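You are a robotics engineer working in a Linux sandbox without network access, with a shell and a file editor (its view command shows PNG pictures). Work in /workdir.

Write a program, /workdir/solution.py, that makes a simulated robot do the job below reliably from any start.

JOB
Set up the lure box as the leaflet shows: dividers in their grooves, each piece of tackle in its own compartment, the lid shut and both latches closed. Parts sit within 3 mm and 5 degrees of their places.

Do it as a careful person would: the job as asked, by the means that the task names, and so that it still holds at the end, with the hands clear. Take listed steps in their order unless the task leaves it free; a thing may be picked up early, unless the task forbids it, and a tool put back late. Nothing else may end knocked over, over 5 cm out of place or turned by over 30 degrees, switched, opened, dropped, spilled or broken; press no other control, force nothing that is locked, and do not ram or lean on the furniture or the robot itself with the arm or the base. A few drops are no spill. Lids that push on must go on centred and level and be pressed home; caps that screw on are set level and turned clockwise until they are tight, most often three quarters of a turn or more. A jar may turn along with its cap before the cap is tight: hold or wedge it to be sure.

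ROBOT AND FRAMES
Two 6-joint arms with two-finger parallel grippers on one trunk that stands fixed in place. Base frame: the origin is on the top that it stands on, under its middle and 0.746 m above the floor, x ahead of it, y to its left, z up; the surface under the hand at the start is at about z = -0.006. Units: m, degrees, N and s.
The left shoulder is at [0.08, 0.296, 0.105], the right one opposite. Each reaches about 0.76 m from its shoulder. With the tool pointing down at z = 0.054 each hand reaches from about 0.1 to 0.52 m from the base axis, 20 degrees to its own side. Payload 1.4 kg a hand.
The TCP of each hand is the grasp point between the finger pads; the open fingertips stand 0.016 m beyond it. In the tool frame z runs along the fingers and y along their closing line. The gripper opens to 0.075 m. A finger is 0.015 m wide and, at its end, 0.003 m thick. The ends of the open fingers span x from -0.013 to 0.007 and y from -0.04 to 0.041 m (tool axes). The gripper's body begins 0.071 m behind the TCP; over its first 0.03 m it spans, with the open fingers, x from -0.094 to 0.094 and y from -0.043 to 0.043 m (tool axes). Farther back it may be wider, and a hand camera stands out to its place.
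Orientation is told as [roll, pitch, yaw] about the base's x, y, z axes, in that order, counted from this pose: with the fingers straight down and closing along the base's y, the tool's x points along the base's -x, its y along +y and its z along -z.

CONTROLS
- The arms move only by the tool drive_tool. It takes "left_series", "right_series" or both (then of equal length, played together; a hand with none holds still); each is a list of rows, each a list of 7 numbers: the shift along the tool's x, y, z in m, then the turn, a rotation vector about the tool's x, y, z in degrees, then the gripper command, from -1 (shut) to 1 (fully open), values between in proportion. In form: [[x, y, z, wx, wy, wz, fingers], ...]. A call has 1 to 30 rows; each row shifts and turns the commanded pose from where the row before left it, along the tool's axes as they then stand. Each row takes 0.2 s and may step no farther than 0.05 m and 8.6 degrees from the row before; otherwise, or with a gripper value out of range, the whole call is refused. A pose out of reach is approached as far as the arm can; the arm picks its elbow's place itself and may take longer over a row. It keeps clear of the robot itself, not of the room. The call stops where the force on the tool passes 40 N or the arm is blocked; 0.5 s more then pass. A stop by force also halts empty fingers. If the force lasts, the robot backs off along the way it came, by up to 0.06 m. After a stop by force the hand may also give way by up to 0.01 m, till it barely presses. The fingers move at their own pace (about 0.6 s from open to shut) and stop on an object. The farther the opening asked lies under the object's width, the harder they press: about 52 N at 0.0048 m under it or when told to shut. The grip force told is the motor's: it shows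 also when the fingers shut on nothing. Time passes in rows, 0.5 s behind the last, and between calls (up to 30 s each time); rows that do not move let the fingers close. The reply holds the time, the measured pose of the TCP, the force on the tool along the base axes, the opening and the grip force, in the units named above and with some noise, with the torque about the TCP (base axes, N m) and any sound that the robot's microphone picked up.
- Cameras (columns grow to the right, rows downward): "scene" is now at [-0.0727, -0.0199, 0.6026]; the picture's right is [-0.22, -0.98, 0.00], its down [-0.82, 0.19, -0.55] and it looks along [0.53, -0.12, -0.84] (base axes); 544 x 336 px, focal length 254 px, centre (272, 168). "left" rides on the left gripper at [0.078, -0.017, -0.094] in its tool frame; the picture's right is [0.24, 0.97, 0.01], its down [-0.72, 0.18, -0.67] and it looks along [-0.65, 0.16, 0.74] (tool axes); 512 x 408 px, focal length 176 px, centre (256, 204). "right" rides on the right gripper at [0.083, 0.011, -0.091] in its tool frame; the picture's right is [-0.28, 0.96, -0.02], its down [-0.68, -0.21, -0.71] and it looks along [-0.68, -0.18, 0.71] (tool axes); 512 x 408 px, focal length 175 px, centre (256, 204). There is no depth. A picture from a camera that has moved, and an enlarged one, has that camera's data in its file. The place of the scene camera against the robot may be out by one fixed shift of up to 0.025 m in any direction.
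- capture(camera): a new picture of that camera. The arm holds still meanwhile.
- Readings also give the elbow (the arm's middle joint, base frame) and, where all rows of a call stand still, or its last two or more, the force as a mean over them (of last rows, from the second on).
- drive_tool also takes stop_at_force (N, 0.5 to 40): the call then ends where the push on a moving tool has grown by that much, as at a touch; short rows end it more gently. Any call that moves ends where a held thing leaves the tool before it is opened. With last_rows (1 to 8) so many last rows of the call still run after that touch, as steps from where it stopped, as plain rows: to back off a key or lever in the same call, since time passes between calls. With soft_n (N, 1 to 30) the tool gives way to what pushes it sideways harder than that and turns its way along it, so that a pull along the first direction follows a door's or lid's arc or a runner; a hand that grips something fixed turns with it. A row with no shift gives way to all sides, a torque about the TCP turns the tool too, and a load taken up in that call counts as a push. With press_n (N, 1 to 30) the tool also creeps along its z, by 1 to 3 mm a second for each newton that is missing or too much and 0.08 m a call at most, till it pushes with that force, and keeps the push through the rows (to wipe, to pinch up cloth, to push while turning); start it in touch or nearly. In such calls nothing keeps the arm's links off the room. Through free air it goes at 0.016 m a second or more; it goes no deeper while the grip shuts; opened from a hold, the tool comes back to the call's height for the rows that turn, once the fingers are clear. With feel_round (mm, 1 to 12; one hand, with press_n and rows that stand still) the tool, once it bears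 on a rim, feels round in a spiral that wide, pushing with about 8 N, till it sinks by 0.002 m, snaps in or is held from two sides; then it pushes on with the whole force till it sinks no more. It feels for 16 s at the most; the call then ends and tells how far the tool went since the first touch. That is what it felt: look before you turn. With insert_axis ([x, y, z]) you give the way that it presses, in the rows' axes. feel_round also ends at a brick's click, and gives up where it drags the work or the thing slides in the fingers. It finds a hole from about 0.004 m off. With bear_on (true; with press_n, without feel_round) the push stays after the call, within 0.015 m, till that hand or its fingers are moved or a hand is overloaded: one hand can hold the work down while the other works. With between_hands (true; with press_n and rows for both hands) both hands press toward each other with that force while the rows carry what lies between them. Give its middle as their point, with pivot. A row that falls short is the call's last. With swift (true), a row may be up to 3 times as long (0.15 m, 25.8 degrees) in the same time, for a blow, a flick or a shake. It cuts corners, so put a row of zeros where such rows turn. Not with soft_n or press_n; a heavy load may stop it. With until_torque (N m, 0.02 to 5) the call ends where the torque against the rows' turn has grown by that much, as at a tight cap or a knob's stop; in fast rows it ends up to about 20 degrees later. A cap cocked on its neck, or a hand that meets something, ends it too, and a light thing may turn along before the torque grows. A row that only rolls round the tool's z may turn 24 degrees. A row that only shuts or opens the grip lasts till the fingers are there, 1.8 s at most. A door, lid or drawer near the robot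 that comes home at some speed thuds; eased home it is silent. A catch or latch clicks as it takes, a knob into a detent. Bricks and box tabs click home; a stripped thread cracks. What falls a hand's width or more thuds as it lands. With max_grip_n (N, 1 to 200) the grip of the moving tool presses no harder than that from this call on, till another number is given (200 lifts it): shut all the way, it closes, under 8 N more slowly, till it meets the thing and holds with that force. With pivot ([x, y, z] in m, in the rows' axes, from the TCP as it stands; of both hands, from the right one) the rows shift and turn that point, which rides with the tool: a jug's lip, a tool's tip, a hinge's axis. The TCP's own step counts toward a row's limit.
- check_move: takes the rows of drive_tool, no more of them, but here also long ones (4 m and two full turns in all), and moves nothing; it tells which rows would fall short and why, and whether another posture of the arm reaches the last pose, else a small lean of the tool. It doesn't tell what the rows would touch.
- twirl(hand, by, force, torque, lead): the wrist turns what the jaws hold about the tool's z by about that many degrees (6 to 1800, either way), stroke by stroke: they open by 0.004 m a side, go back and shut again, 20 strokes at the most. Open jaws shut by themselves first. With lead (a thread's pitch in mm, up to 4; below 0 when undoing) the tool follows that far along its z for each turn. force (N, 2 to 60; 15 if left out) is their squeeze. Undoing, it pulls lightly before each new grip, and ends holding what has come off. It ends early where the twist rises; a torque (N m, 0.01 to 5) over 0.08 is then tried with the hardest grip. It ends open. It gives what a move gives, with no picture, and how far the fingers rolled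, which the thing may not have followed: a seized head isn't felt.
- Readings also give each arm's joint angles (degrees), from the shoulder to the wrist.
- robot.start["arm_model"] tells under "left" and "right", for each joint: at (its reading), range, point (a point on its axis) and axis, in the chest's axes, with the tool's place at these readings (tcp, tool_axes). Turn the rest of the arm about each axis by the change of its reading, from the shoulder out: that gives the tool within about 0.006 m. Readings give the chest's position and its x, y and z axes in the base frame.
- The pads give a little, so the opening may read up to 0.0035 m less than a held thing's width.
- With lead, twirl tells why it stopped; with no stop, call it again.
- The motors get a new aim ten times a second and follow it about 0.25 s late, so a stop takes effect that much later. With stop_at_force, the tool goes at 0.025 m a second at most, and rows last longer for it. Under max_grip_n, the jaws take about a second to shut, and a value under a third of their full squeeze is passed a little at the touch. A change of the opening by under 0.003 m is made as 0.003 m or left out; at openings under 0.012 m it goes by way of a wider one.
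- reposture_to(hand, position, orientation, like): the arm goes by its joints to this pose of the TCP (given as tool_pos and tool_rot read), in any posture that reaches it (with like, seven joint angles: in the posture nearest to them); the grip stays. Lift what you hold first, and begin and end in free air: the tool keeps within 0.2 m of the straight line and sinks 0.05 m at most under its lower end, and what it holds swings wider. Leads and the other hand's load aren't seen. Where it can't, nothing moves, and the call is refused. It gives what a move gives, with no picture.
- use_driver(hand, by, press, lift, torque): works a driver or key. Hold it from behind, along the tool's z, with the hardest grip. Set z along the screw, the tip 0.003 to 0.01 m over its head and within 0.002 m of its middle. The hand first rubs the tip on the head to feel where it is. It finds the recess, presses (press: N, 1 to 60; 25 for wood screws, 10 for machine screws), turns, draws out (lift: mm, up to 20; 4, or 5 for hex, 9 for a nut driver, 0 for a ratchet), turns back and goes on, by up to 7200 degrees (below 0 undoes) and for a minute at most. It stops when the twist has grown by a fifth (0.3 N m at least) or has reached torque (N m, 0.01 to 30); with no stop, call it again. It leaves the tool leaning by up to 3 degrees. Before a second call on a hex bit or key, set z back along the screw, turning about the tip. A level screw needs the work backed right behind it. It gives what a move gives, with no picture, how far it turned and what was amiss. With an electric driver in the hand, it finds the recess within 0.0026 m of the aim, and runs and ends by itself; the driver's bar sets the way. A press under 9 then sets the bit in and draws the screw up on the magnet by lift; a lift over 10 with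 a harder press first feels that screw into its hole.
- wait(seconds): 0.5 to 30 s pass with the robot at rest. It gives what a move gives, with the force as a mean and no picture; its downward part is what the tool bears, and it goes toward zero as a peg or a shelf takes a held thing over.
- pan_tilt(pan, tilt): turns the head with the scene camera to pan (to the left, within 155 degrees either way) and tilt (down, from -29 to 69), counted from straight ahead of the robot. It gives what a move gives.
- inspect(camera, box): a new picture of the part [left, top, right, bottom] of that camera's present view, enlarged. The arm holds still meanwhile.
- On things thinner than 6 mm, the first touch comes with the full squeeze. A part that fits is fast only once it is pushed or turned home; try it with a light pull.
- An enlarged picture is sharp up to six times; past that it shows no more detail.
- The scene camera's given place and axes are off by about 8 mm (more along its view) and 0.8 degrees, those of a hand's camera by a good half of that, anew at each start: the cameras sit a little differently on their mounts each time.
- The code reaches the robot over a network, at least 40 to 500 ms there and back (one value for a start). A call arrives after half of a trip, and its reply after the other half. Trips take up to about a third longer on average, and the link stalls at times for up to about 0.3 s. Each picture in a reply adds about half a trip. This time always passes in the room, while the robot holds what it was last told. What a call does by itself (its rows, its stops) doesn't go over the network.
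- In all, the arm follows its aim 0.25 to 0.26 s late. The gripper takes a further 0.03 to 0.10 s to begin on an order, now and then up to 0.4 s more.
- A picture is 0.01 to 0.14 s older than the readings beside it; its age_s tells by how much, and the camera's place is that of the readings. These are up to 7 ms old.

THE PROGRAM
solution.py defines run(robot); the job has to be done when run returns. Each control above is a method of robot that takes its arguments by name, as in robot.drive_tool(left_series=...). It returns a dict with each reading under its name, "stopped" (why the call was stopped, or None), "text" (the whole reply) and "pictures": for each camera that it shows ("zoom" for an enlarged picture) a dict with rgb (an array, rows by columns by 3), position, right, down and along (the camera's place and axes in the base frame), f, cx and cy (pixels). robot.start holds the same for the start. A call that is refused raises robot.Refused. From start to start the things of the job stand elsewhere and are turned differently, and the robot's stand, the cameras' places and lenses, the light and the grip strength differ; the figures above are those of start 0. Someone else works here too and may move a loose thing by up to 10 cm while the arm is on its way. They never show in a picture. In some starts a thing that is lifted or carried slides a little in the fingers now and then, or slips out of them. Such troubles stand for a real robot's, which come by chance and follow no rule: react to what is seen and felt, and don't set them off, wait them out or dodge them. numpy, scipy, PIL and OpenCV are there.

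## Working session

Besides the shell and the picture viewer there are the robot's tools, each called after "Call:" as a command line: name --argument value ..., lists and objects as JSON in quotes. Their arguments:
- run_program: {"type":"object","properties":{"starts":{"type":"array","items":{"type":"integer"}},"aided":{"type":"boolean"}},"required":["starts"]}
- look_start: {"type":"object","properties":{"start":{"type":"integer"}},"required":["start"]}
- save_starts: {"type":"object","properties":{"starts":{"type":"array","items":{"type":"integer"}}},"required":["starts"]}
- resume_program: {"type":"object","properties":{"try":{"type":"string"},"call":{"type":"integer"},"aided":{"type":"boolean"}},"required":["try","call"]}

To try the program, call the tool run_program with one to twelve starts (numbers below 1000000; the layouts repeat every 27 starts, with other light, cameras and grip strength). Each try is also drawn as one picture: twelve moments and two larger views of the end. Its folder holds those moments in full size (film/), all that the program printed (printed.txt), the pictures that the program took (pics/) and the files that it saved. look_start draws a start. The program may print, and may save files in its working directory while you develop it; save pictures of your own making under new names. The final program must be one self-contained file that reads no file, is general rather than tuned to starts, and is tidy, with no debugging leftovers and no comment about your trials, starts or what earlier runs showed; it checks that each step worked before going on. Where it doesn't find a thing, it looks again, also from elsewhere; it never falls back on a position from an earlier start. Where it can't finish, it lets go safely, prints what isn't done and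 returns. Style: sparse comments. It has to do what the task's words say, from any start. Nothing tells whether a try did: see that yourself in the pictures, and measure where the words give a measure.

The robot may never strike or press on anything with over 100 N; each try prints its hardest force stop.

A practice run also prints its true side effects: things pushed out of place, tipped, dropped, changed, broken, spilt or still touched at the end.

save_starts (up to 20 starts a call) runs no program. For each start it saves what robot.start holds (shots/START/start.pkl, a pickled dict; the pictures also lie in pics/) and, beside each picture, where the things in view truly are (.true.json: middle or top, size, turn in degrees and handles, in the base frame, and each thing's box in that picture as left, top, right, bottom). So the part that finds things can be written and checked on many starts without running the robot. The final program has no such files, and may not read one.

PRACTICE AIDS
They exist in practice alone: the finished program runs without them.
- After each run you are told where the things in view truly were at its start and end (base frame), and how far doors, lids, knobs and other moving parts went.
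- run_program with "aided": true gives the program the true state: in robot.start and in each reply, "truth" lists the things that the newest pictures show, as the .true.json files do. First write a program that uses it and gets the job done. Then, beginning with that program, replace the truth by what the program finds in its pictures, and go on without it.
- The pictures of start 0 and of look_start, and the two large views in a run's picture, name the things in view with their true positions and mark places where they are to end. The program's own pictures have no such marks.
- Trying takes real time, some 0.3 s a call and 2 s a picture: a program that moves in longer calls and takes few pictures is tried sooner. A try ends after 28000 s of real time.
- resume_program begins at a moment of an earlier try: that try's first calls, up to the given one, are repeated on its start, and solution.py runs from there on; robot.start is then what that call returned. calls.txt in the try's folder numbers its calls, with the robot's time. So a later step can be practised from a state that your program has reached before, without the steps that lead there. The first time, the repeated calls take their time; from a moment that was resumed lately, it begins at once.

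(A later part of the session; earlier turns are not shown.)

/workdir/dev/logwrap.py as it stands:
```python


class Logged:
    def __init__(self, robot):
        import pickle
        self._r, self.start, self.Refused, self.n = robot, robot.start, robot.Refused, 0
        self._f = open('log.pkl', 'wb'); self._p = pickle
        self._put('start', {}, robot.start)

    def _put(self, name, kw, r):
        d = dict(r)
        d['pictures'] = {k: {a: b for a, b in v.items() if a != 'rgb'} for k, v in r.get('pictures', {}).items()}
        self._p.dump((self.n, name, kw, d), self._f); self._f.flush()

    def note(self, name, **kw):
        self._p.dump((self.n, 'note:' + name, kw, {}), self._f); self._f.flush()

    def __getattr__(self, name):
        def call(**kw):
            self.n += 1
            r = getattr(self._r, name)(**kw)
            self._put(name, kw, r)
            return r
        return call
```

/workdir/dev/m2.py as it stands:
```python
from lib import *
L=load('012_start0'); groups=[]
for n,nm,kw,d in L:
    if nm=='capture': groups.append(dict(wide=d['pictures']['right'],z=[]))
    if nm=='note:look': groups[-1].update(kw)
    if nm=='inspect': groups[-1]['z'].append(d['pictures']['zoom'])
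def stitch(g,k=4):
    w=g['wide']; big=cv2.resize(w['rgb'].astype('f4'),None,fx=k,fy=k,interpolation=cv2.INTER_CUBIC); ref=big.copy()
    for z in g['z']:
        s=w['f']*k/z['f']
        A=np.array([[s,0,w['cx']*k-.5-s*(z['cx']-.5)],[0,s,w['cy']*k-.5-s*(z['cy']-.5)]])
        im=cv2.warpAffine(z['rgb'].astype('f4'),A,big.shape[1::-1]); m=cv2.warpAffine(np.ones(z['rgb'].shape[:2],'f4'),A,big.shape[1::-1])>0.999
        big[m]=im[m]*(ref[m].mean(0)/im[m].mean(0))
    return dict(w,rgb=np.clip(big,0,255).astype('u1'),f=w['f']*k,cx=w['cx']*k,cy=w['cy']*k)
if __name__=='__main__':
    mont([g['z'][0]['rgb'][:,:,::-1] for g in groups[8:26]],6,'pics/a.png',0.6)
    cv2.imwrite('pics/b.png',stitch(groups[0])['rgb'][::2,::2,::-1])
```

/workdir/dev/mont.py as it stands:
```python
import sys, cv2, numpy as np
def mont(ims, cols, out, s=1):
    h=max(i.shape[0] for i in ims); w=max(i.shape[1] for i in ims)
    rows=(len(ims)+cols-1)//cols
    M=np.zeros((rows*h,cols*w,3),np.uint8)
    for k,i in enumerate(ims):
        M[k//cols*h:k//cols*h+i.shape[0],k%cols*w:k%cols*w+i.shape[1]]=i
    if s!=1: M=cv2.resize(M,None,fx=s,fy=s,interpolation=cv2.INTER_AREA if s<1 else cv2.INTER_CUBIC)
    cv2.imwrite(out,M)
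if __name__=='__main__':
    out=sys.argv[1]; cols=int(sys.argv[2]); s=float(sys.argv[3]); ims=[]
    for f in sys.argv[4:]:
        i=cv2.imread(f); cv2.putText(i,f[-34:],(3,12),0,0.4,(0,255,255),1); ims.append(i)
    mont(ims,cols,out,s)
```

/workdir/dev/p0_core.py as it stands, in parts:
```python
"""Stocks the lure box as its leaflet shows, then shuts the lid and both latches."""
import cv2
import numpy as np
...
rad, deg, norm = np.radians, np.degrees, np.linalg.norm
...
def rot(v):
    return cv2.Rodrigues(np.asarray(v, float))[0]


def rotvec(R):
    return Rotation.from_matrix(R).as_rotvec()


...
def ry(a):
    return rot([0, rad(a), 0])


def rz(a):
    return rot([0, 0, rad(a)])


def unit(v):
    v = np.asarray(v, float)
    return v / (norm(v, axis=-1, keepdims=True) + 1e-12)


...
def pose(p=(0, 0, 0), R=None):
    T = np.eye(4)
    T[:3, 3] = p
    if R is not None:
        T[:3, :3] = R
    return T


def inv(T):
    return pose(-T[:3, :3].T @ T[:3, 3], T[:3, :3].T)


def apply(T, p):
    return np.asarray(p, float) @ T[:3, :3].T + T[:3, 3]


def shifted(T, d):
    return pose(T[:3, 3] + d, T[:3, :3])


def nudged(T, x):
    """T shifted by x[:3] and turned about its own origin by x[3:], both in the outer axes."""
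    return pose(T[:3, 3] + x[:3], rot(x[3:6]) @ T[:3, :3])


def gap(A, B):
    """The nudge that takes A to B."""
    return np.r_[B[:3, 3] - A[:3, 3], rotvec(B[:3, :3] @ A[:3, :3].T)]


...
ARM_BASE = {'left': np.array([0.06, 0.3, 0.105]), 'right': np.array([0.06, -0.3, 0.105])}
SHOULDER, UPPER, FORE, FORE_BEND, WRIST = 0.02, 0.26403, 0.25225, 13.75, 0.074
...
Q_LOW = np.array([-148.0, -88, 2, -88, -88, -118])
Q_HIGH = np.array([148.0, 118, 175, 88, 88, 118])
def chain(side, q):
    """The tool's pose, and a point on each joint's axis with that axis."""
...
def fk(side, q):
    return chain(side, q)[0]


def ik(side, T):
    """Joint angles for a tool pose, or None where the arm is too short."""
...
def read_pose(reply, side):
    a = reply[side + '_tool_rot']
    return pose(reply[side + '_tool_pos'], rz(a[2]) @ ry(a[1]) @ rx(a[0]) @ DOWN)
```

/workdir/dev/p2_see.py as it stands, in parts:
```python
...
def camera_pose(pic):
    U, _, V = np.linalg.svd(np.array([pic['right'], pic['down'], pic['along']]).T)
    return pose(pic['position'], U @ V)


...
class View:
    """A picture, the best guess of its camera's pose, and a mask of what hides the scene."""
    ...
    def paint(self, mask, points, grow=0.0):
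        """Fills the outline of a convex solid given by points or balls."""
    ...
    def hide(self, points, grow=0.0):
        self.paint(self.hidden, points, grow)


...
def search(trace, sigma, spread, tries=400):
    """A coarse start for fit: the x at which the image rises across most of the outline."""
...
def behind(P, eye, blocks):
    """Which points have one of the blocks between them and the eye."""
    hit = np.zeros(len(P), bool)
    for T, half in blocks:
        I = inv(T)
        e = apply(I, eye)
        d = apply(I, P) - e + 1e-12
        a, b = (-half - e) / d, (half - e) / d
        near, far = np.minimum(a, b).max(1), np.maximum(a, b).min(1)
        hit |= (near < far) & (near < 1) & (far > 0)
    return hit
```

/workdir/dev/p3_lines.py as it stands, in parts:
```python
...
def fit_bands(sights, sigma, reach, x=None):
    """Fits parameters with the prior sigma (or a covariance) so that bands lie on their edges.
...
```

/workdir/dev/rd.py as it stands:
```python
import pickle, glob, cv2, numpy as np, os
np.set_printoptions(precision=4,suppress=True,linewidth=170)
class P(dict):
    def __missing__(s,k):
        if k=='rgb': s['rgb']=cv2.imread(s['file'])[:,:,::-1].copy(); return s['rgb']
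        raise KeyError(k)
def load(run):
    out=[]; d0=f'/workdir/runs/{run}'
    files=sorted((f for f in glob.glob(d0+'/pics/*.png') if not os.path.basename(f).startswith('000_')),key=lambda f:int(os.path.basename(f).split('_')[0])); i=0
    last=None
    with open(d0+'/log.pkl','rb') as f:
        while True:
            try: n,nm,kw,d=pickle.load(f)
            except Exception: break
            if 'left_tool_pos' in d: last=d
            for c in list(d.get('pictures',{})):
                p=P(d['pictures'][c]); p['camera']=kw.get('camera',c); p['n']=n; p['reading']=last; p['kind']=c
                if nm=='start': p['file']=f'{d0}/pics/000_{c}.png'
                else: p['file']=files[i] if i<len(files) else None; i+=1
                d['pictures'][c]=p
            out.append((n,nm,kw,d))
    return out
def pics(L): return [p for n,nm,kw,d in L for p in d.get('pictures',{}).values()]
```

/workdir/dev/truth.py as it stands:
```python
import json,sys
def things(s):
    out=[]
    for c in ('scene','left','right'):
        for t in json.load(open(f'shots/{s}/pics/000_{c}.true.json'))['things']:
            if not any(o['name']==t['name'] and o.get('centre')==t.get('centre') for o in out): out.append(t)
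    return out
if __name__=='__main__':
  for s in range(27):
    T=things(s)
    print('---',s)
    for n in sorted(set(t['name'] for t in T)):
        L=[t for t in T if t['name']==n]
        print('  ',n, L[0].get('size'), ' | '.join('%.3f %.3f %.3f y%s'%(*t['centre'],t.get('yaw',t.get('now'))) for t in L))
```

View /workdir/pics/a.png

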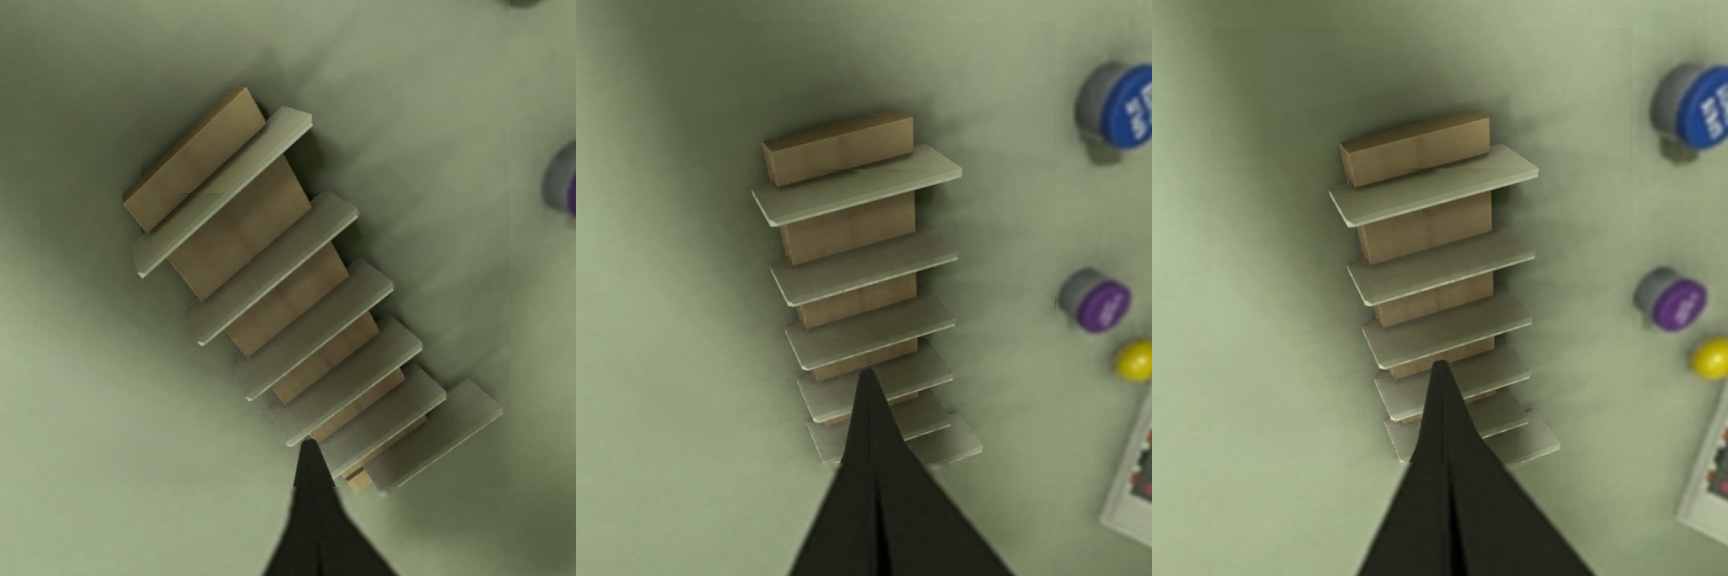

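```bash
cd /workdir && cat > dev/j3.py <<'EOF'
from lib import *
for run in ('012_start0','011_start21','011_start17'):
    L=load(run); cmd=read_pose(L[0][3],'right'); bad=0
    for n,nm,kw,d in L:
        if nm=='drive_tool' and 'right_series' in kw:
            q0=ik('right',cmd)
            for r in kw['right_series']: cmd=cmd@pose(r[:3],rot(rad(r[3:6])))
            M=read_pose(d,'right'); e=norm(gap(cmd,M)[:3]); k=[k for k in d if 'reach' in k or 'clear' in k]
            if (e>0.02 or k) and bad<3: print(run,n,e.round(3),q0.round(),ik('right',cmd).round(),ik('right',M).round(),[l for l in d['text'].split('\n') if not l.startswith(('left','right_','chest','head','time'))][:3].__repr__()[:300]); bad+=1
EOF
python dev/j3.py
```

```text
012_start0 112 0.014 [ 40.   7. 114.  65.   8. -34.] [ 54. -41. 148.  48.  25.  -8.] [ 49. -26. 138.  54.  19. -16.] ["right hand out of reach, approached as far as the arm can: row 5 (row 5: the arm would meet the robot's body; short by 0.007 m and 5.0 degrees)", "right joints allow a turn about the tool's z of: [0.0, -110.0]"]
012_start0 121 0.03 [52. 18. 98. 73. -7. 94.] [ 59.  -0. 124.  13. -31.   7.] [ 58.  12. 114.  24. -36.   6.] ["right joints allow a turn about the tool's z of: [110.0, -130.0]"]
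012_start0 124 0.026 [ 59.  -0. 124.  13. -31.   7.] [ 56.   9. 105.  51. -55. -94.] [  56.   22.   94.   66.  -58. -100.] ["right joints allow a turn about the tool's z of: [230.0, -10.0]"]
011_start21 61 0.008 [  9.   0. 100.  77. -11.  86.] [-18. -51. 156.  60. -34. 105.] [-17. -48. 153.  63. -32. 103.] ["right hand out of reach, approached as far as the arm can: row 6 (row 6: the arm would meet the robot's body; short by 0.006 m and 2.0 degrees)", "right joints allow a turn about the tool's z of: [0.0, -120.0]"]
```

```bash
cd /workdir
cat > dev/m8.py <<'EOF'
from m2 import *
import pickle
D=pickle.load(open('dev/c5.pkl','rb')); ims=[]
for s,n in ((3,50),(3,19),(3,60),(17,19),(3,56),(17,22)):
    p=[p for p in pics(load(f'011_start{s}')) if p['n']==n][0]; o=[o for o in D[s] if o['n']==n][0]; v=View(p,o['true']@o['X'])
    im=cv2.resize((255*(p['rgb'][:,:,::-1]/255)**.6).astype('u1'),None,fx=1,fy=1)
    def draw(b,c):
        m=v.paint(np.zeros(v.grey.shape,'u1'),b); cv2.drawContours(im,cv2.findContours(m,0,1)[0],-1,c,1)
    for b in FRAME_BLOCKS: draw(corners(b),(0,0,255))
    for b in FRAME_PARTS: draw(b,(255,0,255))
    for side in ARM_BASE:
        for b in body_parts(side,ik(side,read_pose(p['reading'],side)),0.075)[(0 if side=='left' else 8):]: draw(b,(0,255,255))
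    ims.append(im)
mont(ims,3,'pics/a.png',1.1)
EOF
cat > dev/p1_body.py <<'EOF'

# ---------------------------------------------------------------- solids: blocks, and balls (x, y, z, radius)

def beads(a, b, n):
    return np.linspace(np.array(a, float), np.array(b, float), n)


def moved(T, balls):
    return np.c_[apply(T, balls[:, :3]), balls[:, 3]]


def block(T, lo, hi, rounding=0.0):
    """The span from lo to hi in the frame T; its upright edges may be rounded."""
    lo, hi = np.array(lo, float), np.array(hi, float)
    return T @ pose((lo + hi) / 2), (hi - lo) / 2, rounding


def drum(T, radius, bottom, top):
    return block(T, [-radius, -radius, bottom], [radius, radius, top], radius)


def corners(b):
    return apply(b[0], b[1] * np.array([[i, j, k] for i in (-1, 1) for j in (-1, 1) for k in (-1, 1)]))


class Solids:
    def __init__(self, blocks):
        self.blocks = list(blocks)
        self.T, self.half, self.rounding = (np.array([b[k] for b in blocks]) for k in range(3))

    def distances(self, P, pick=slice(None)):
        T, half, r = self.T[pick], self.half[pick], self.rounding[pick, None]
        d = np.abs((P[None] - T[:, None, :3, 3]) @ T[:, :3, :3]) - half[:, None]
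        x, y, z = d[..., 0] + r, d[..., 1] + r, d[..., 2]
        flat = np.hypot(np.maximum(x, 0), np.maximum(y, 0)) + np.minimum(np.maximum(x, y), 0) - r
        return np.hypot(np.maximum(flat, 0), np.maximum(z, 0)) + np.minimum(np.maximum(flat, z), 0)

    def clearance(self, balls, most=0.05):
        """The least distance to any of the balls, counted up to most."""
        middle = balls[:, :3].mean(0)
        size = (norm(balls[:, :3] - middle, axis=1) + balls[:, 3]).max()
        near = self.distances(middle[None])[:, 0] < size + most
        return min(most, (self.distances(balls[:, :3], near) - balls[:, 3]).min()) if near.any() else most


# ---------------------------------------------------------------- the robot's body

OPEN, TIP = 0.075, 0.0163


def finger_balls():
    """One finger, its pad in the plane y = 0: a triangle that thickens towards the hand."""
    z, back, front, thick = np.array([[-60, -50, -40, -20, -10, 0, 16], [-94, -66, -50, -33, -27, -20, -5],
                                      [12.5, 11.7, 11, 9.4, 8.7, 8, 6], [23, 22, 18, 10.5, 6.5, 4.3, 2.4]]) / 1000
    rows = []
    for h in np.array([15, 11, 7, 3, -1, -5, -10, -15, -21, -28, -37, -48]) / 1000:
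        r = np.interp(h, z, thick) / 2
        rows.append(beads([np.interp(h, z, back) + r, r, h, r], [np.interp(h, z, front) - r, r, h, r], 3 + int(h < 5)))
    return np.vstack(rows)


FINGER = finger_balls()
HEEL = beads([-0.088, 0.012, -0.069, 0.012], [0.002, 0.012, -0.069, 0.012], 6)
PALM = np.array([[x, y, -0.086, 0.018] for x in (-0.081, -0.056, -0.032, -0.007) for y in (-0.029, 0, 0.029)])
BARREL = beads([-0.044, 0, -0.115, 0.032], [-0.044, 0, -0.19, 0.032], 4)
STALK = {side: np.vstack([beads([0, 0, -0.125, 0.012], [0.09, y, -0.107, 0.012], 5), [0.09, y, -0.105, 0.026]])
         for side, y in (('left', -0.016), ('right', 0.016))}
FRAME_PARTS = [beads([0, 0, 0, 0.055], [0, 0, 0.08, 0.055], 3), beads([0, 0, 0.1, 0.025], [-0.04, 0, 0.5, 0.025], 3)]
FRAME_BLOCKS = [block(pose(p * [1, 1, 0]), [-0.037, -0.101, -0.02], [0.037, 0.101, 0.022]) for p in ARM_BASE.values()] + [
    drum(pose(p * [1, 1, 0]), 0.04, 0, 0.14) for p in ARM_BASE.values()]


def hand_parts(side, width):
    finger, heel, flip = FINGER + [0, width / 2, 0, 0], HEEL + [0, width / 2, 0, 0], [1, -1, 1, 1]
    return [finger, finger * flip, heel, heel * flip, PALM, BARREL, STALK[side]]


def link_parts(side, q):
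    """The tool's pose, and the wrist, forearm and upper arm."""
    T, (_, shoulder, elbow, wrist, knuckle, _), axes = chain(side, q)
    crook = elbow + 0.06 * rot(rad(FORE_BEND - 90) * axes[1]) @ unit(wrist - elbow)
    joint = np.array([[*wrist, 0.045], [*knuckle, 0.04], [*(knuckle - 0.06 * axes[4]), 0.042]])
    return T, [joint, beads([*crook, 0.05], [*wrist, 0.036], 7), beads([*shoulder, 0.042], [*elbow, 0.048], 7)]


def body_parts(side, q, width):
    T, links = link_parts(side, q)
    return [moved(T, part) for part in hand_parts(side, width)] + links
EOF
sed -i 's/for T, half in blocks:/for T, half, _ in blocks:/' dev/p2_see.py; python dev/m8.py
```

```text
(no output)
```

View /workdir/pics/a.png

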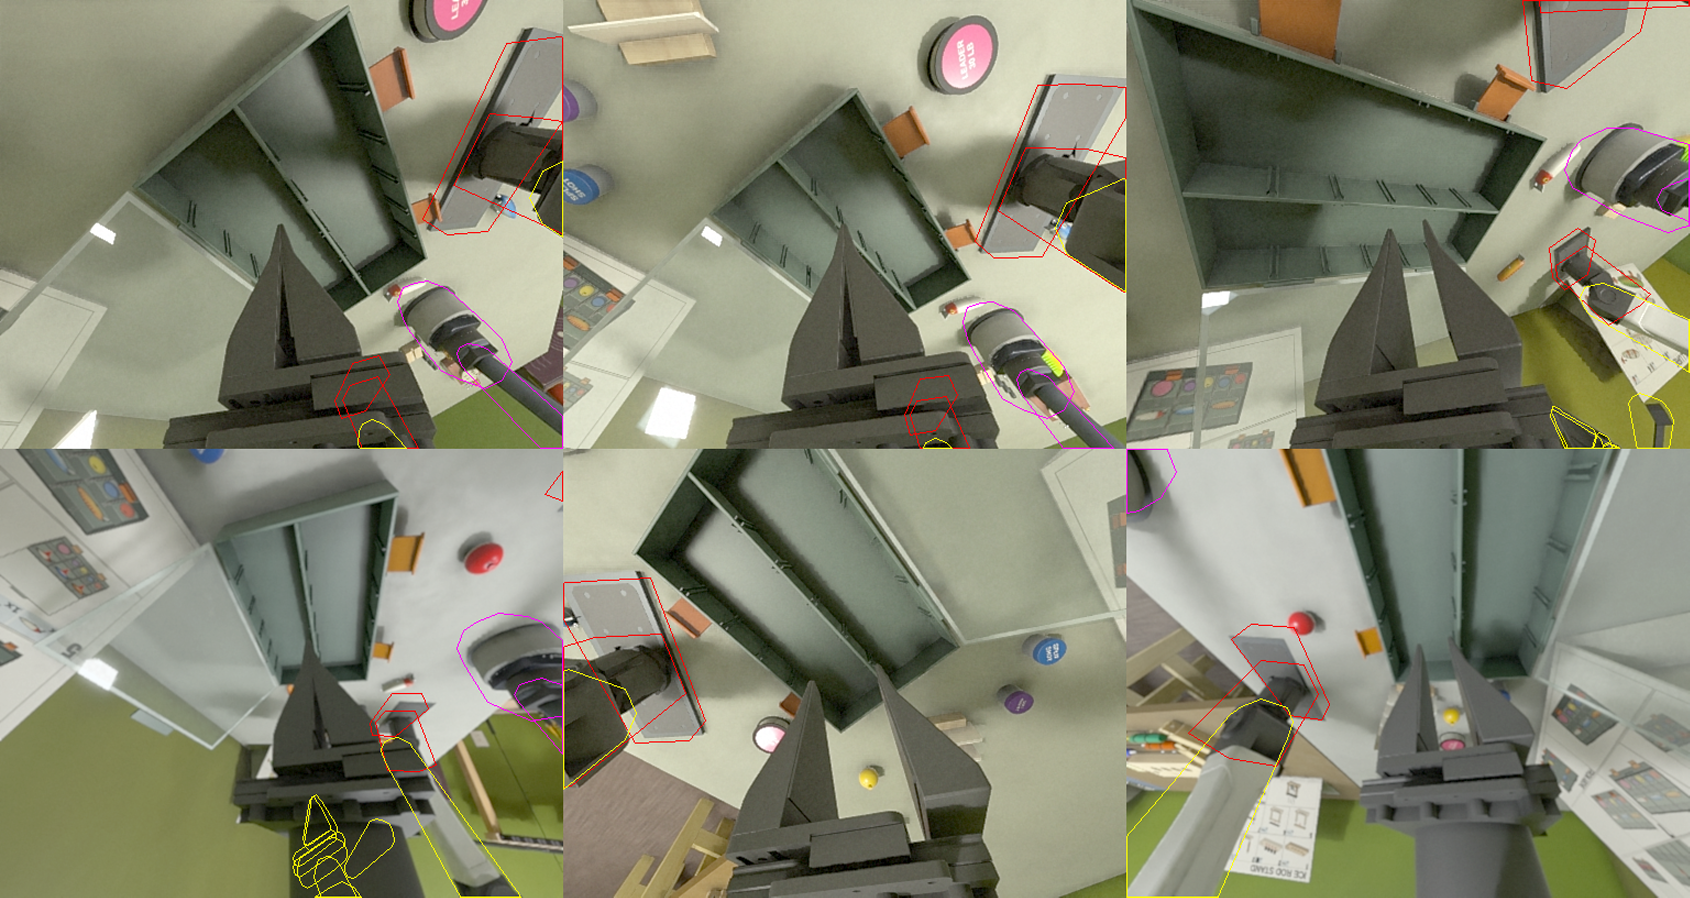

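```bash
cd /workdir && python - <<'EOF'
import sys; sys.path.insert(0,'dev')
from lib import *
L=load('011_start3')
for n,nm,kw,d in L[20:40:6]:
    if 'right_tool_pos' in d: print(d['right_joint angles'],ik('right',read_pose(d,'right')).round(2))
print([j['range'] for j in L[0][3]['arm_model']['right']['joints']] if 'joints' in L[0][3]['arm_model']['right'] else L[0][3]['arm_model']['right'])
import pickle
for s in (0,1,3,13,21,22,112,130):
    d=pickle.load(open(f'shots/{s}/start.pkl','rb')); print(s,d['head pan, tilt'],d['pictures']['scene']['position'],d['left_joint angles'],d['right_joint angles'])
for n,nm,kw,d in load('004_start0'):
    if nm=='capture' and kw['camera']=='scene': print(last, d['pictures']['scene']['position'], d['pictures']['scene']['along'])
    if 'head pan, tilt' in d: last=d['head pan, tilt']
EOF
```

```text
[17.6, 7.3, 0.0, 98.8, 76.8, 93.4, -34.2] [ 17.56   7.28  98.8   76.71   3.35 -34.2 ]
{'at': [-58.85, 2.0, 0.0, 102.86, 76.01, 90.41, -58.39], 'range': [[-148.0, 173.0], [-88.0, 118.0], [0.0, 0.0], [2.0, 175.0], [-88.0, 88.0], [2.0, 178.0], [-118.0, 118.0]], 'point': [[0.06, -0.3, -0.0409], [0.0704, -0.3171, 0.0], [0.0704, -0.3171, 0.0], [0.0751, -0.325, 0.2639], [0.2056, -0.5408, 0.259], [0.2254, -0.5737, 0.1844], [0.2045, -0.5395, 0.1497]], 'axis': [[0.0, 0.0, 1.0], [0.8558, 0.5173, 0.0], [0.0, 0.0, 0.0], [0.8558, 0.5173, 0.0], [0.8558, 0.5173, 0.0], [-0.5173, 0.8557, 0.0151], [-0.014, 0.0092, -0.9999]], 'slides': [False, False, False, False, False, False, False], 'tcp': [0.1587, -0.538, 0.0194], 'tool_axes': [[-0.9999, 0.0078, 0.0141], [0.0079, 0.9999, 0.0091], [-0.014, 0.0092, -0.9999]]}
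0 [-12.8, 56.9] [-0.0727 -0.0199  0.6026] [12.0, 24.9, 0.0, 71.4, 83.9, 89.4, 11.5] [-51.7, 3.6, 0.0, 101.0, 76.3, 90.5, -51.4]
1 [-8.9, 59.8] [-0.0763 -0.0132  0.5981] [11.7, 24.7, 0.0, 74.3, 81.5, 89.4, 11.6] [-16.6, 25.1, 0.0, 74.9, 81.2, 89.3, -15.9]
3 [-15.9, 59.4] [-0.0779 -0.0233  0.5986] [9.8, -21.4, 0.0, 112.0, 60.7, 87.5, 10.2] [-58.8, 2.0, 0.0, 102.9, 76.0, 90.4, -58.4]
13 [-52.5, 59.0] [-0.1076 -0.0683  0.5994] [0.7, 24.8, 0.0, 78.4, 77.3, 89.4, 0.7] [0.5, 25.4, 0.0, 73.6, 81.6, 89.3, 0.2]
21 [-14.3, 57.8] [-0.0746 -0.0218  0.6012] [12.0, 25.0, 0.0, 70.8, 84.6, 89.5, 11.5] [-58.8, 2.0, 0.0, 102.9, 75.9, 90.6, -58.3]
22 [-40.9, 57.7] [-0.0934 -0.0577  0.6013] [0.6, 24.7, 0.0, 76.1, 79.3, 89.3, 0.8] [0.6, 25.4, 0.0, 73.6, 81.6, 89.2, 0.8]
112 [-14.3, 54.9] [-0.0702 -0.0228  0.6057] [0.8, 3.6, 0.0, 101.8, 74.1, 89.3, 0.8] [0.6, 25.4, 0.0, 73.6, 81.7, 89.2, 0.8]
130 [-31.0, 58.6] [-0.0857 -0.0447  0.5999] [0.6, 24.6, 0.0, 76.3, 79.3, 89.2, 0.9] [0.6, 25.4, 0.0, 73.6, 81.5, 89.2, 0.8]Traceback (most recent call last):
  File "<stdin>", line 10, in <module>
  File "/workdir/dev/rd.py", line 11, in load
    with open(d0+'/log.pkl','rb') as f:
         ~~~~^^^^^^^^^^^^^^^^^^^^
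FileNotFoundError: [Errno 2] No such file or directory: '/workdir/runs/004_start0/log.pkl'
```

```bash
cd /workdir && python - <<'EOF'
s=open('dev/p1_body.py').read()
a=s.index('FRAME_PARTS ='); b=s.index('def hand_parts')
s=s[:a]+'''MAST = [drum(pose(), 0.052, -0.02, 0.075), drum(pose(), 0.04, 0, 0.135), drum(pose(), 0.02, 0, 0.5)]
FRAME = MAST + [block(pose(p * [1, 1, 0]), [-0.037, -0.101, -0.02], [0.037, 0.101, 0.009]) for p in ARM_BASE.values()] + [
    drum(pose(p * [1, 1, 0]), 0.04, 0, 0.13) for p in ARM_BASE.values()]


'''+s[b:]
open('dev/p1_body.py','w').write(s)
s=open('dev/p0_core.py').read()
s=s.rstrip('\n')+'''


def jacobian(side, q):
    """The tool's nudge for a degree of each joint."""
    T, points, axes = chain(side, q)
    return rad(np.vstack([np.cross(axes, T[:3, 3] - points).T, axes.T]))


def read_joints(reply, side):
    """The joint readings, with their rounding evened out by the tool's."""
    q = np.array(reply[side + '_joint angles'])[[0, 1, 3, 4, 5, 6]] - [0, 0, 0, 0, 90, 0]
    weight = 1 / np.array([0.0001] * 3 + [0.001] * 3)
    J = jacobian(side, q) * weight[:, None]
    return q + np.linalg.solve(J.T @ J + np.eye(6) / 0.04 ** 2, J.T @ (weight * gap(fk(side, q), read_pose(reply, side))))


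def weight_torques(side, q):
    T, points, axes = chain(side, q)
    middles = np.vstack([(points[1:4] + points[2:5]) / 2, points[4], apply(T, [-0.04, 0, -0.1])])
    weights = 9.81 * np.array([1.2, 1.0, 0.45, 0.4, 0.8]) * (np.arange(1, 6) >= np.arange(6)[:, None])
    lever = weights @ middles - weights.sum(1)[:, None] * points
    return lever[:, 0] * axes[:, 1] - lever[:, 1] * axes[:, 0]

'''
open('dev/p0_core.py','w').write(s)
EOF
cat > dev/p4_rig.py <<'EOF'

# ---------------------------------------------------------------- the robot: calibration, arms, cameras

class Trouble(Exception):
    """A step that did not work."""


class Calibration:
    """What is known of the box's pose and of the errors of the joints and cameras, refined picture by picture."""

    BOX, SCENE, ARM = slice(0, 4), slice(4, 13), {'left': slice(13, 28), 'right': slice(28, 43)}
    JITTER = np.array([0.1] * 6 + [0.0003] * 3 + [0.002] * 3)

    def __init__(self, start):
        arm = [1.5] * 6 + [0.12, 0.12, 0.5] + [0.006] * 3 + [0.007] * 3
        self.cov = np.diag(np.square([0.05, 0.05, 0.007, 0.2] + [0.014] * 3 + [0.006] * 3 + [0.012] * 3 + arm + arm))
        self.x, self.rough_box = np.zeros(len(self.cov)), pose([0, 0, -0.006])
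        self.mount = {side: inv(fk(side, read_joints(start, side))) @ camera_pose(start['pictures'][side])
                      for side in ARM_BASE}

    def box(self, x=None):
        b = (self.x if x is None else x)[self.BOX]
        return nudged(self.rough_box, [b[0], b[1], b[2], 0, 0, b[3]])

    def joint_errors(self, side, torques, x=None):
        a = (self.x if x is None else x)[self.ARM[side]]
        return a[:6] + np.r_[0, a[6:9], 0, 0] * torques + np.array([0, 0, 0, 0.18, 0.1, 0]) * np.tanh(torques / 0.1)

    def hand_camera(self, side, x=None):
        return nudged(self.mount[side], (self.x if x is None else x)[self.ARM[side]][9:])

    def camera(self, view, x=None, jitter=np.zeros(12)):
        x = self.x if x is None else x
        if view.camera == 'scene':
            s = x[self.SCENE]
            return nudged(shifted(view.told, s[:3]) @ nudged(pose(), s[3:]), jitter[6:])
        q = view.q + self.joint_errors(view.camera, view.torques, x) + jitter[:6]
        return nudged(fk(view.camera, q) @ self.hand_camera(view.camera, x), jitter[6:])

    def loosen_box(self, shift, turn):
        self.cov[self.BOX, self.BOX] += np.diag(np.square([shift, shift, 0, rad(turn)]))

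    def learn(self, view, place, bands, reach, least):
        """Takes in one picture of a known shape; place(x, jitter) is its pose in the camera."""
        n = len(self.x)
        prior = np.diag(np.r_[np.zeros(n), self.JITTER ** 2])
        prior[:n, :n] = self.cov
        step, cov, quality = fit_bands([(view, lambda y: place(self.x + y[:n], y[n:]), bands)], prior, reach)
        if quality > least:
            self.x, self.cov = self.x + step[:n], cov[:n, :n]
            view.T = self.camera(view, jitter=step[n:])
        return quality

    def learn_box(self, view, bands, reach, least=0.4):
        return self.learn(view, lambda x, jitter: inv(self.camera(view, x, jitter)) @ self.box(x), bands, reach, least)


class Space:
    """Where one arm is free to be, with its fingers opened to width and a load (balls in the tool's frame)."""

    def __init__(self, side, blocks, width, load=None):
        self.side, self.solids = side, Solids(blocks)
        parts = hand_parts(side, width)
        self.hand = np.vstack(parts[:2] + [p + [0, 0, 0, 0.001] for p in parts[2:4]] +
                              [p + [0, 0, 0, 0.004] for p in parts[4:]] + ([] if load is None else [load]))
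        self.frame = Solids(FRAME)

    def clearance(self, q):
        T, (wrist, forearm, upper) = link_parts(self.side, q)
        hand = np.vstack([moved(T, self.hand), wrist + [0, 0, 0, 0.005]])
        room = min(self.solids.clearance(hand), self.frame.clearance(hand) - SELF_GAP)
        if room < 0:
            return room
        a, d = upper[0, :3], upper[-1, :3] - upper[0, :3]
        nearest = a + np.clip((hand[:, :3] - a) @ d / (d @ d), 0, 1)[:, None] * d
        return min(room, (norm(hand[:, :3] - nearest, axis=1) - hand[:, 3]).min() - 0.036 - SELF_GAP,
                   self.solids.clearance(np.vstack([forearm, upper[1:]])) - 0.005, self.frame.clearance(forearm) - SELF_GAP)

    def passes(self, a, b, need):
        """Whether the straight way between two joint settings keeps need(q) clear."""
        length, s = np.abs(b - a) @ [0.01, 0.01, 0.008, 0.005, 0.004, 0.0025] + 1e-9, 0.0
        while s < length:
            q = a + (b - a) * s / length
            room = self.clearance(q)
            if room < need(q):
                return False
            s += max(0.008, room)
        return True

    def route(self, a, b, margin=0.015):
        """Joint waypoints from a to b, or None. Near its ends the way may be as tight as they are."""
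        ends = [(q, fk(self.side, q), self.clearance(q) - 0.002) for q in (a, b)]

        def need(q):
            p = fk(self.side, q)[:3, 3]
            return min(margin, *(room + 0.15 * norm(p - T[:3, 3]) for _, T, room in ends))

        if self.passes(a, b, need):
            return [a, b]
        rng = np.random.default_rng(1)
        trees = [[(a, None)], [(b, None)]]
        low = np.array([min(a[0], b[0]) - 25, -50, 40, 0, -50, -115])
        high = np.array([max(a[0], b[0]) + 25, 60, 130, 86, 50, 115])
        for turn in range(500):
            goal, tips = np.clip(rng.uniform(low, high), Q_LOW + 4, Q_HIGH - 4), [None, None]
            for k in (turn % 2, 1 - turn % 2):
                node = min(trees[k], key=lambda n: np.abs(n[0] - goal) @ [2, 2, 2, 1, 1, 0.5])
                while node[0] is not goal:
                    d = goal - node[0]
                    q = goal if np.abs(d).max() <= 15 else node[0] + d * 15 / np.abs(d).max()
                    if not self.passes(q, node[0], need):
                        break
                    node = (q, node)
                    trees[k].append(node)
                tips[k], goal = node, node[0]
            if tips[0][0] is tips[1][0]:
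                halves = [[], []]
                for half, node in zip(halves, tips):
                    while node:
                        half.append(node[0])
                        node = node[1]
                return self.shortened(halves[0][::-1] + halves[1][1:], need, rng)
        return None

    def shortened(self, way, need, rng):
        for _ in range(25):
            i, j = np.sort(rng.integers(len(way), size=2))
            if j > i + 1 and self.passes(way[i], way[j], need):
                way[i:j + 1] = np.linspace(way[i], way[j], j - i + 1)
        return way


SELF_GAP = 0.006


class Arm:
    """One arm. Poses and joint angles are true ones; the errors of the readings and the friction are made up for."""

    PLAY = np.array([0.18, 0.05, 0.0, 0.03, 0.08, 0.05])

    def __init__(self, rig, side):
        self.rig, self.side = rig, side
        self.command = read_pose(rig.reply, side)
        self.read = read_joints(rig.reply, side)
        self.aim, self.links, self.sense = self.read.copy(), self.read.copy(), np.zeros(6)
        self.extra_lead, self.opening = np.zeros((3, 6)), OPEN
        self.update()

    def update(self):
        reply = self.rig.reply
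        self.read, self.width = read_joints(reply, self.side), reply[self.side + '_gripper_width']
        self.links = np.clip(self.links, self.read - self.PLAY, self.read + self.PLAY)
        self.torques = weight_torques(self.side, self.read)

    @property
    def q(self):
        return self.links + self.rig.known.joint_errors(self.side, self.torques)

    @property
    def T(self):
        return fk(self.side, self.q)

    def solve(self, T, margin=1.0):
        q = ik(self.side, T)
        if q is None:
            return None
        read = q - self.rig.known.joint_errors(self.side, np.array([0, 8, 5.5, 0.1, 0, 0]))
        return q if (read > Q_LOW + margin).all() and (read < Q_HIGH - margin).all() and read[2] > 21 + margin else None

    def aim_for(self, q, sense):
        """The joint command under which the arm, coming in these senses, rests at q."""
        torques = weight_torques(self.side, q)
        friction = np.array([0.4, 0.3, 0.2, 0.6, 0.5, 0.55]) + np.array([0, 0.1, 0.12, 0.35, 0.5, 0]) * np.abs(torques)
        sag = np.array([0, 0.02, 0.02, 0.3, 0.55, 0]) * torques
        return (q - self.rig.known.joint_errors(self.side, torques) + sense * (friction + self.PLAY) - sag +
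                self.extra_lead[sense.astype(int), range(6)])

    def send(self, aims, step=0.04, rest=1, **options):
        """Drives through joint commands. Returns why the call was stopped, or None."""
        poses, last, before = [], self.aim, self.command
        for aim in aims:
            aim = np.clip(aim, np.maximum(Q_LOW + 0.1, [-180, -180, 18, -180, -180, -180]), Q_HIGH - 0.1)
            for n in range(1, 400):
                part = [fk(self.side, q) for q in np.linspace(last, aim, n + 1)[1:]]
                moves = np.array([gap(A, B) for A, B in zip([before] + part, part)])
                if norm(moves[:, :3], axis=1).max() < step and deg(norm(moves[:, 3:], axis=1)).max() < min(8.3, step * 300):
                    break
            poses, last, before = poses + part, aim, part[-1]
        poses += [before] * rest
        for first in range(0, len(poses), 30):
            batch = poses[first:first + 30]
            steps = [inv(A) @ B for A, B in zip([self.command] + batch, batch)]
            rows = [np.r_[D[:3, 3], deg(rotvec(D[:3, :3])), 2 * self.opening / OPEN - 1].tolist() for D in steps]
            reply = self.rig.call('drive_tool', **{self.side + '_series': rows}, **options)
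            short = re.search(r'as far as the arm can: rows? (\d+)', reply['text'])
            if reply['stopped']:
                self.command, self.aim, self.sense = read_pose(reply, self.side), self.read.copy(), np.zeros(6)
                return reply['stopped']
            if short:
                self.command = batch[int(short.group(1)) - 1]
                aim = ik(self.side, self.command)
                self.aim = self.read.copy() if aim is None else aim
                return 'out of reach'
            self.command = batch[-1]
        self.aim = last
        return None

    def follow(self, way, step=0.04, **options):
        aims, last = [], self.q
        for q in way:
            going = np.abs(q - last) > 0.06
            self.sense = np.where(going, np.sign(q - last), self.sense)
            last = np.where(going, q, last)
            aims.append(self.aim_for(q, self.sense))
        return self.send(aims, step, **options)

    def line(self, T):
        start = self.T
        move = gap(start, T)
        n = int(max(norm(move[:3]) / 0.008, deg(norm(move[3:])) / 3)) + 1
        way = [self.solve(nudged(start, move * k / n), -3.0) for k in range(1, n + 1)]
        if any(q is None for q in way):
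            raise Trouble('a straight move leaves the reach of the arm')
        return way

    def glide(self, T, step=0.01, **options):
        return self.follow(self.line(T), step, **options)

    def settle(self, T, within=0.0007, tries=5):
        """Works off what the friction has left of a move. Returns the distance that remains."""
        for attempt in range(tries + 1):
            miss = gap(self.T, T)
            if attempt == tries or (norm(miss[:3]) < within and norm(miss[3:]) < within * 15):
                return norm(miss[:3])
            weight = np.array([1, 1, 1, 0.08, 0.08, 0.08])
            J = jacobian(self.side, self.q) * weight[:, None]
            moving = np.ones(6, bool)
            for least in (0.05, 0.1, None):
                turn = np.linalg.solve((J * moving).T @ (J * moving) + np.eye(6) * 0.0004 ** 2, (J * moving).T @ (weight * miss))
                if least:
                    moving &= np.abs(turn) > least
            sense = np.where(moving, np.sign(turn), self.sense)
            aim = np.where(sense == self.sense, self.aim + turn, self.aim_for(self.q + turn, sense) - 0.15 * sense)
            self.sense = sense
            if self.send([aim]):
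                return norm(gap(self.T, T)[:3])

    def set_fingers(self, opening, force=None):
        self.opening = float(np.clip(opening, 0, OPEN))
        self.send([], rest=1, **({} if force is None else {'max_grip_n': force}))
        for _ in range(3):
            before = self.width
            if abs(before - self.opening) < 0.001:
                break
            self.send([], rest=2)
            if abs(self.width - before) < 0.0005:
                break


class Rig:
    def __init__(self, robot):
        self.robot, self.reply = robot, robot.start
        self.known = Calibration(robot.start)
        self.arms = {side: Arm(self, side) for side in ('right', 'left')}
        self.lenses = dict(robot.start['pictures'])
        self.sounds = []

    def call(self, name, **arguments):
        reply = getattr(self.robot, name)(**arguments)
        if reply.get('heard'):
            self.sounds.append(str(reply['heard']))
        if 'right_tool_pos' in reply:
            self.reply = reply
            for arm in self.arms.values():
                arm.update()
        return reply

    def view(self, camera, pic):
        view = View(pic, None)
        view.camera, view.told = camera, camera_pose(pic)
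        if camera != 'scene':
            view.q, view.torques = self.arms[camera].links, self.arms[camera].torques
        view.T = self.known.camera(view)
        for side, arm in self.arms.items():
            for k, part in enumerate(body_parts(side, arm.q, arm.width)):
                if side != camera or k != 6:
                    view.hide(part, 0.002 if side == camera and k < 6 else 0.008)
        for solid in FRAME:
            view.hide(corners(solid))
        return view

    def wide(self, camera):
        self.lenses[camera] = self.call('capture', camera=camera)['pictures'][camera]
        return self.view(camera, self.lenses[camera])

    def turn_head(self, pan, tilt):
        self.call('pan_tilt', pan=float(np.clip(pan, -150, 150)), tilt=float(np.clip(tilt, 0, 68)))
        return self.wide('scene')

    def close_up(self, camera, points, tiles=1):
        """An enlarged picture of these points, put together from up to so many tiles."""
        whole = self.view(camera, self.lenses[camera])
        left, top, w, h = cv2.boundingRect(whole.paint(np.zeros_like(whole.hidden), points))
        if w < 2 or h < 2:
            return self.wide(camera)
        span, middle = np.array([w, h]), np.array([left + w / 2, top + h / 2])
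        grids = [np.array([i, j]) for i in (1, 2, 3) for j in (1, 2, 3) if i * j <= tiles]
        grid = min(grids, key=lambda g: max(1 / 6, ((span / g + 4) / whole.size).max()) * g.prod() ** 0.15)
        share = np.clip(((span / grid + 4) / whole.size).max(), 1 / 6, 1)
        size = np.round(whole.size * share).astype(int)
        total = np.minimum((size - 4) * grid + 4, whole.size)
        corner = np.clip(np.round(middle - total / 2), 0, whole.size - total).astype(int)
        mosaic = None
        for i, j in np.ndindex(*grid):
            at = corner + (total - size) * [i, j] // np.maximum(grid - 1, 1)
            tile = self.call('inspect', camera=camera, box=np.r_[at, at + size].tolist())['pictures']['zoom']
            if mosaic is None:
                shape = tuple((total * tile['f'] / whole.f).astype(int))
                mosaic, filled = dict(tile, rgb=np.zeros(shape[::-1] + (3,), np.float32)), np.zeros(shape[::-1], bool)
            A = np.float32([[1, 0, mosaic['cx'] - tile['cx']], [0, 1, mosaic['cy'] - tile['cy']]])
            rgb = cv2.warpAffine(np.float32(tile['rgb']), A, shape, borderMode=cv2.BORDER_REPLICATE)
            here = cv2.warpAffine(np.ones(tile['rgb'].shape[:2], np.float32), A, shape) > 0.01
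            if (here & filled).any():
                rgb *= (mosaic['rgb'][here & filled].mean(0) + 1) / (rgb[here & filled].mean(0) + 1)
            mosaic['rgb'][here] = rgb[here]
            filled |= here
        return self.view(camera, mosaic)
EOF
sed -i 's/^import cv2$/import re\n\nimport cv2/' dev/p0_core.py
cat > dev/r6.py <<'EOF'

def run(robot):
    robot = Logged(robot); rig=Rig(robot)
    for arm in rig.arms.values():
        T=arm.T; az=arm.q[0]
        arm.glide(shifted(T,[0,0,0.03]),0.03)
        q=ik(arm.side,pose([T[0,3],T[1,3],0.32],rz(az)@ry(-50)@rz(-az)@T[:3,:3]))
        print(arm.follow([q,np.array([az,-45,100,50,0,0.])]), q.round())
    for pan,tilt in ((-10,57),(-60,52),(45,57),(-25,35),(0,68)): rig.turn_head(pan,tilt)
    R=rig.arms['right']; R.follow([np.array([-110,-45,100,50,0,0.])])
    for pan,tilt in ((-10,57),(-55,52)): rig.turn_head(pan,tilt)
    if abs(robot.start['head pan, tilt'][0]+12.8)<0.05:
        R.follow([np.array([0,-10,100,70,0,0.])]); S=Space('right',[block(pose(),[-2,-2,-1],[2,2,-0.006])],OPEN); rng=np.random.default_rng(0); n=0
        while n<260:
            q=rng.uniform([-60,-60,70,20,-60,-115],[110,50,170,87,60,115]); c=S.clearance(q); T=fk('right',q)
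            if -0.02<c<0.025 and S.solids.clearance(moved(T,S.hand))>max(0.01,c+0.001) and T[2,2]<-0.6:
                rows=[];A=R.command
                for qq in np.linspace(R.aim,q,4)[1:]:
                    Bq=fk('right',qq); D=inv(A)@Bq; A=Bq; rows.append(np.r_[D[:3,3],deg(rotvec(D[:3,:3])),1].tolist())
                robot.check_move(right_series=rows); robot.note('check',q=q); n+=1
EOF
cat dev/p[0-4]_*.py dev/logwrap.py dev/r6.py > solution.py; python - <<'EOF'
import sys; sys.path.insert(0,'/workdir/dev')
from lib import *
import pickle,time
for s in range(27):
    d=pickle.load(open(f'shots/{s}/start.pkl','rb'))
    for side in ARM_BASE:
        q=read_joints(d,side); T=fk(side,q); az=q[0]; q1=ik(side,pose([T[0,3],T[1,3],0.32],rz(az)@ry(-50)@rz(-az)@T[:3,:3]))
        if (q1>Q_HIGH).any() or (q1<Q_LOW).any(): print(s,side,q1)
print(fk('right',[0,-45,100,50,0,0])[:3,3])
S=Space('right',[block(pose(),[-2,-2,-1],[2,2,-0.006])],OPEN); t=time.time()
for i in range(1000): S.clearance(np.array([0,10,100,70,0,0.]))
print(time.time()-t)
EOF
```

```text
[ 0.2803 -0.3     0.3767]
0.2961280345916748
```

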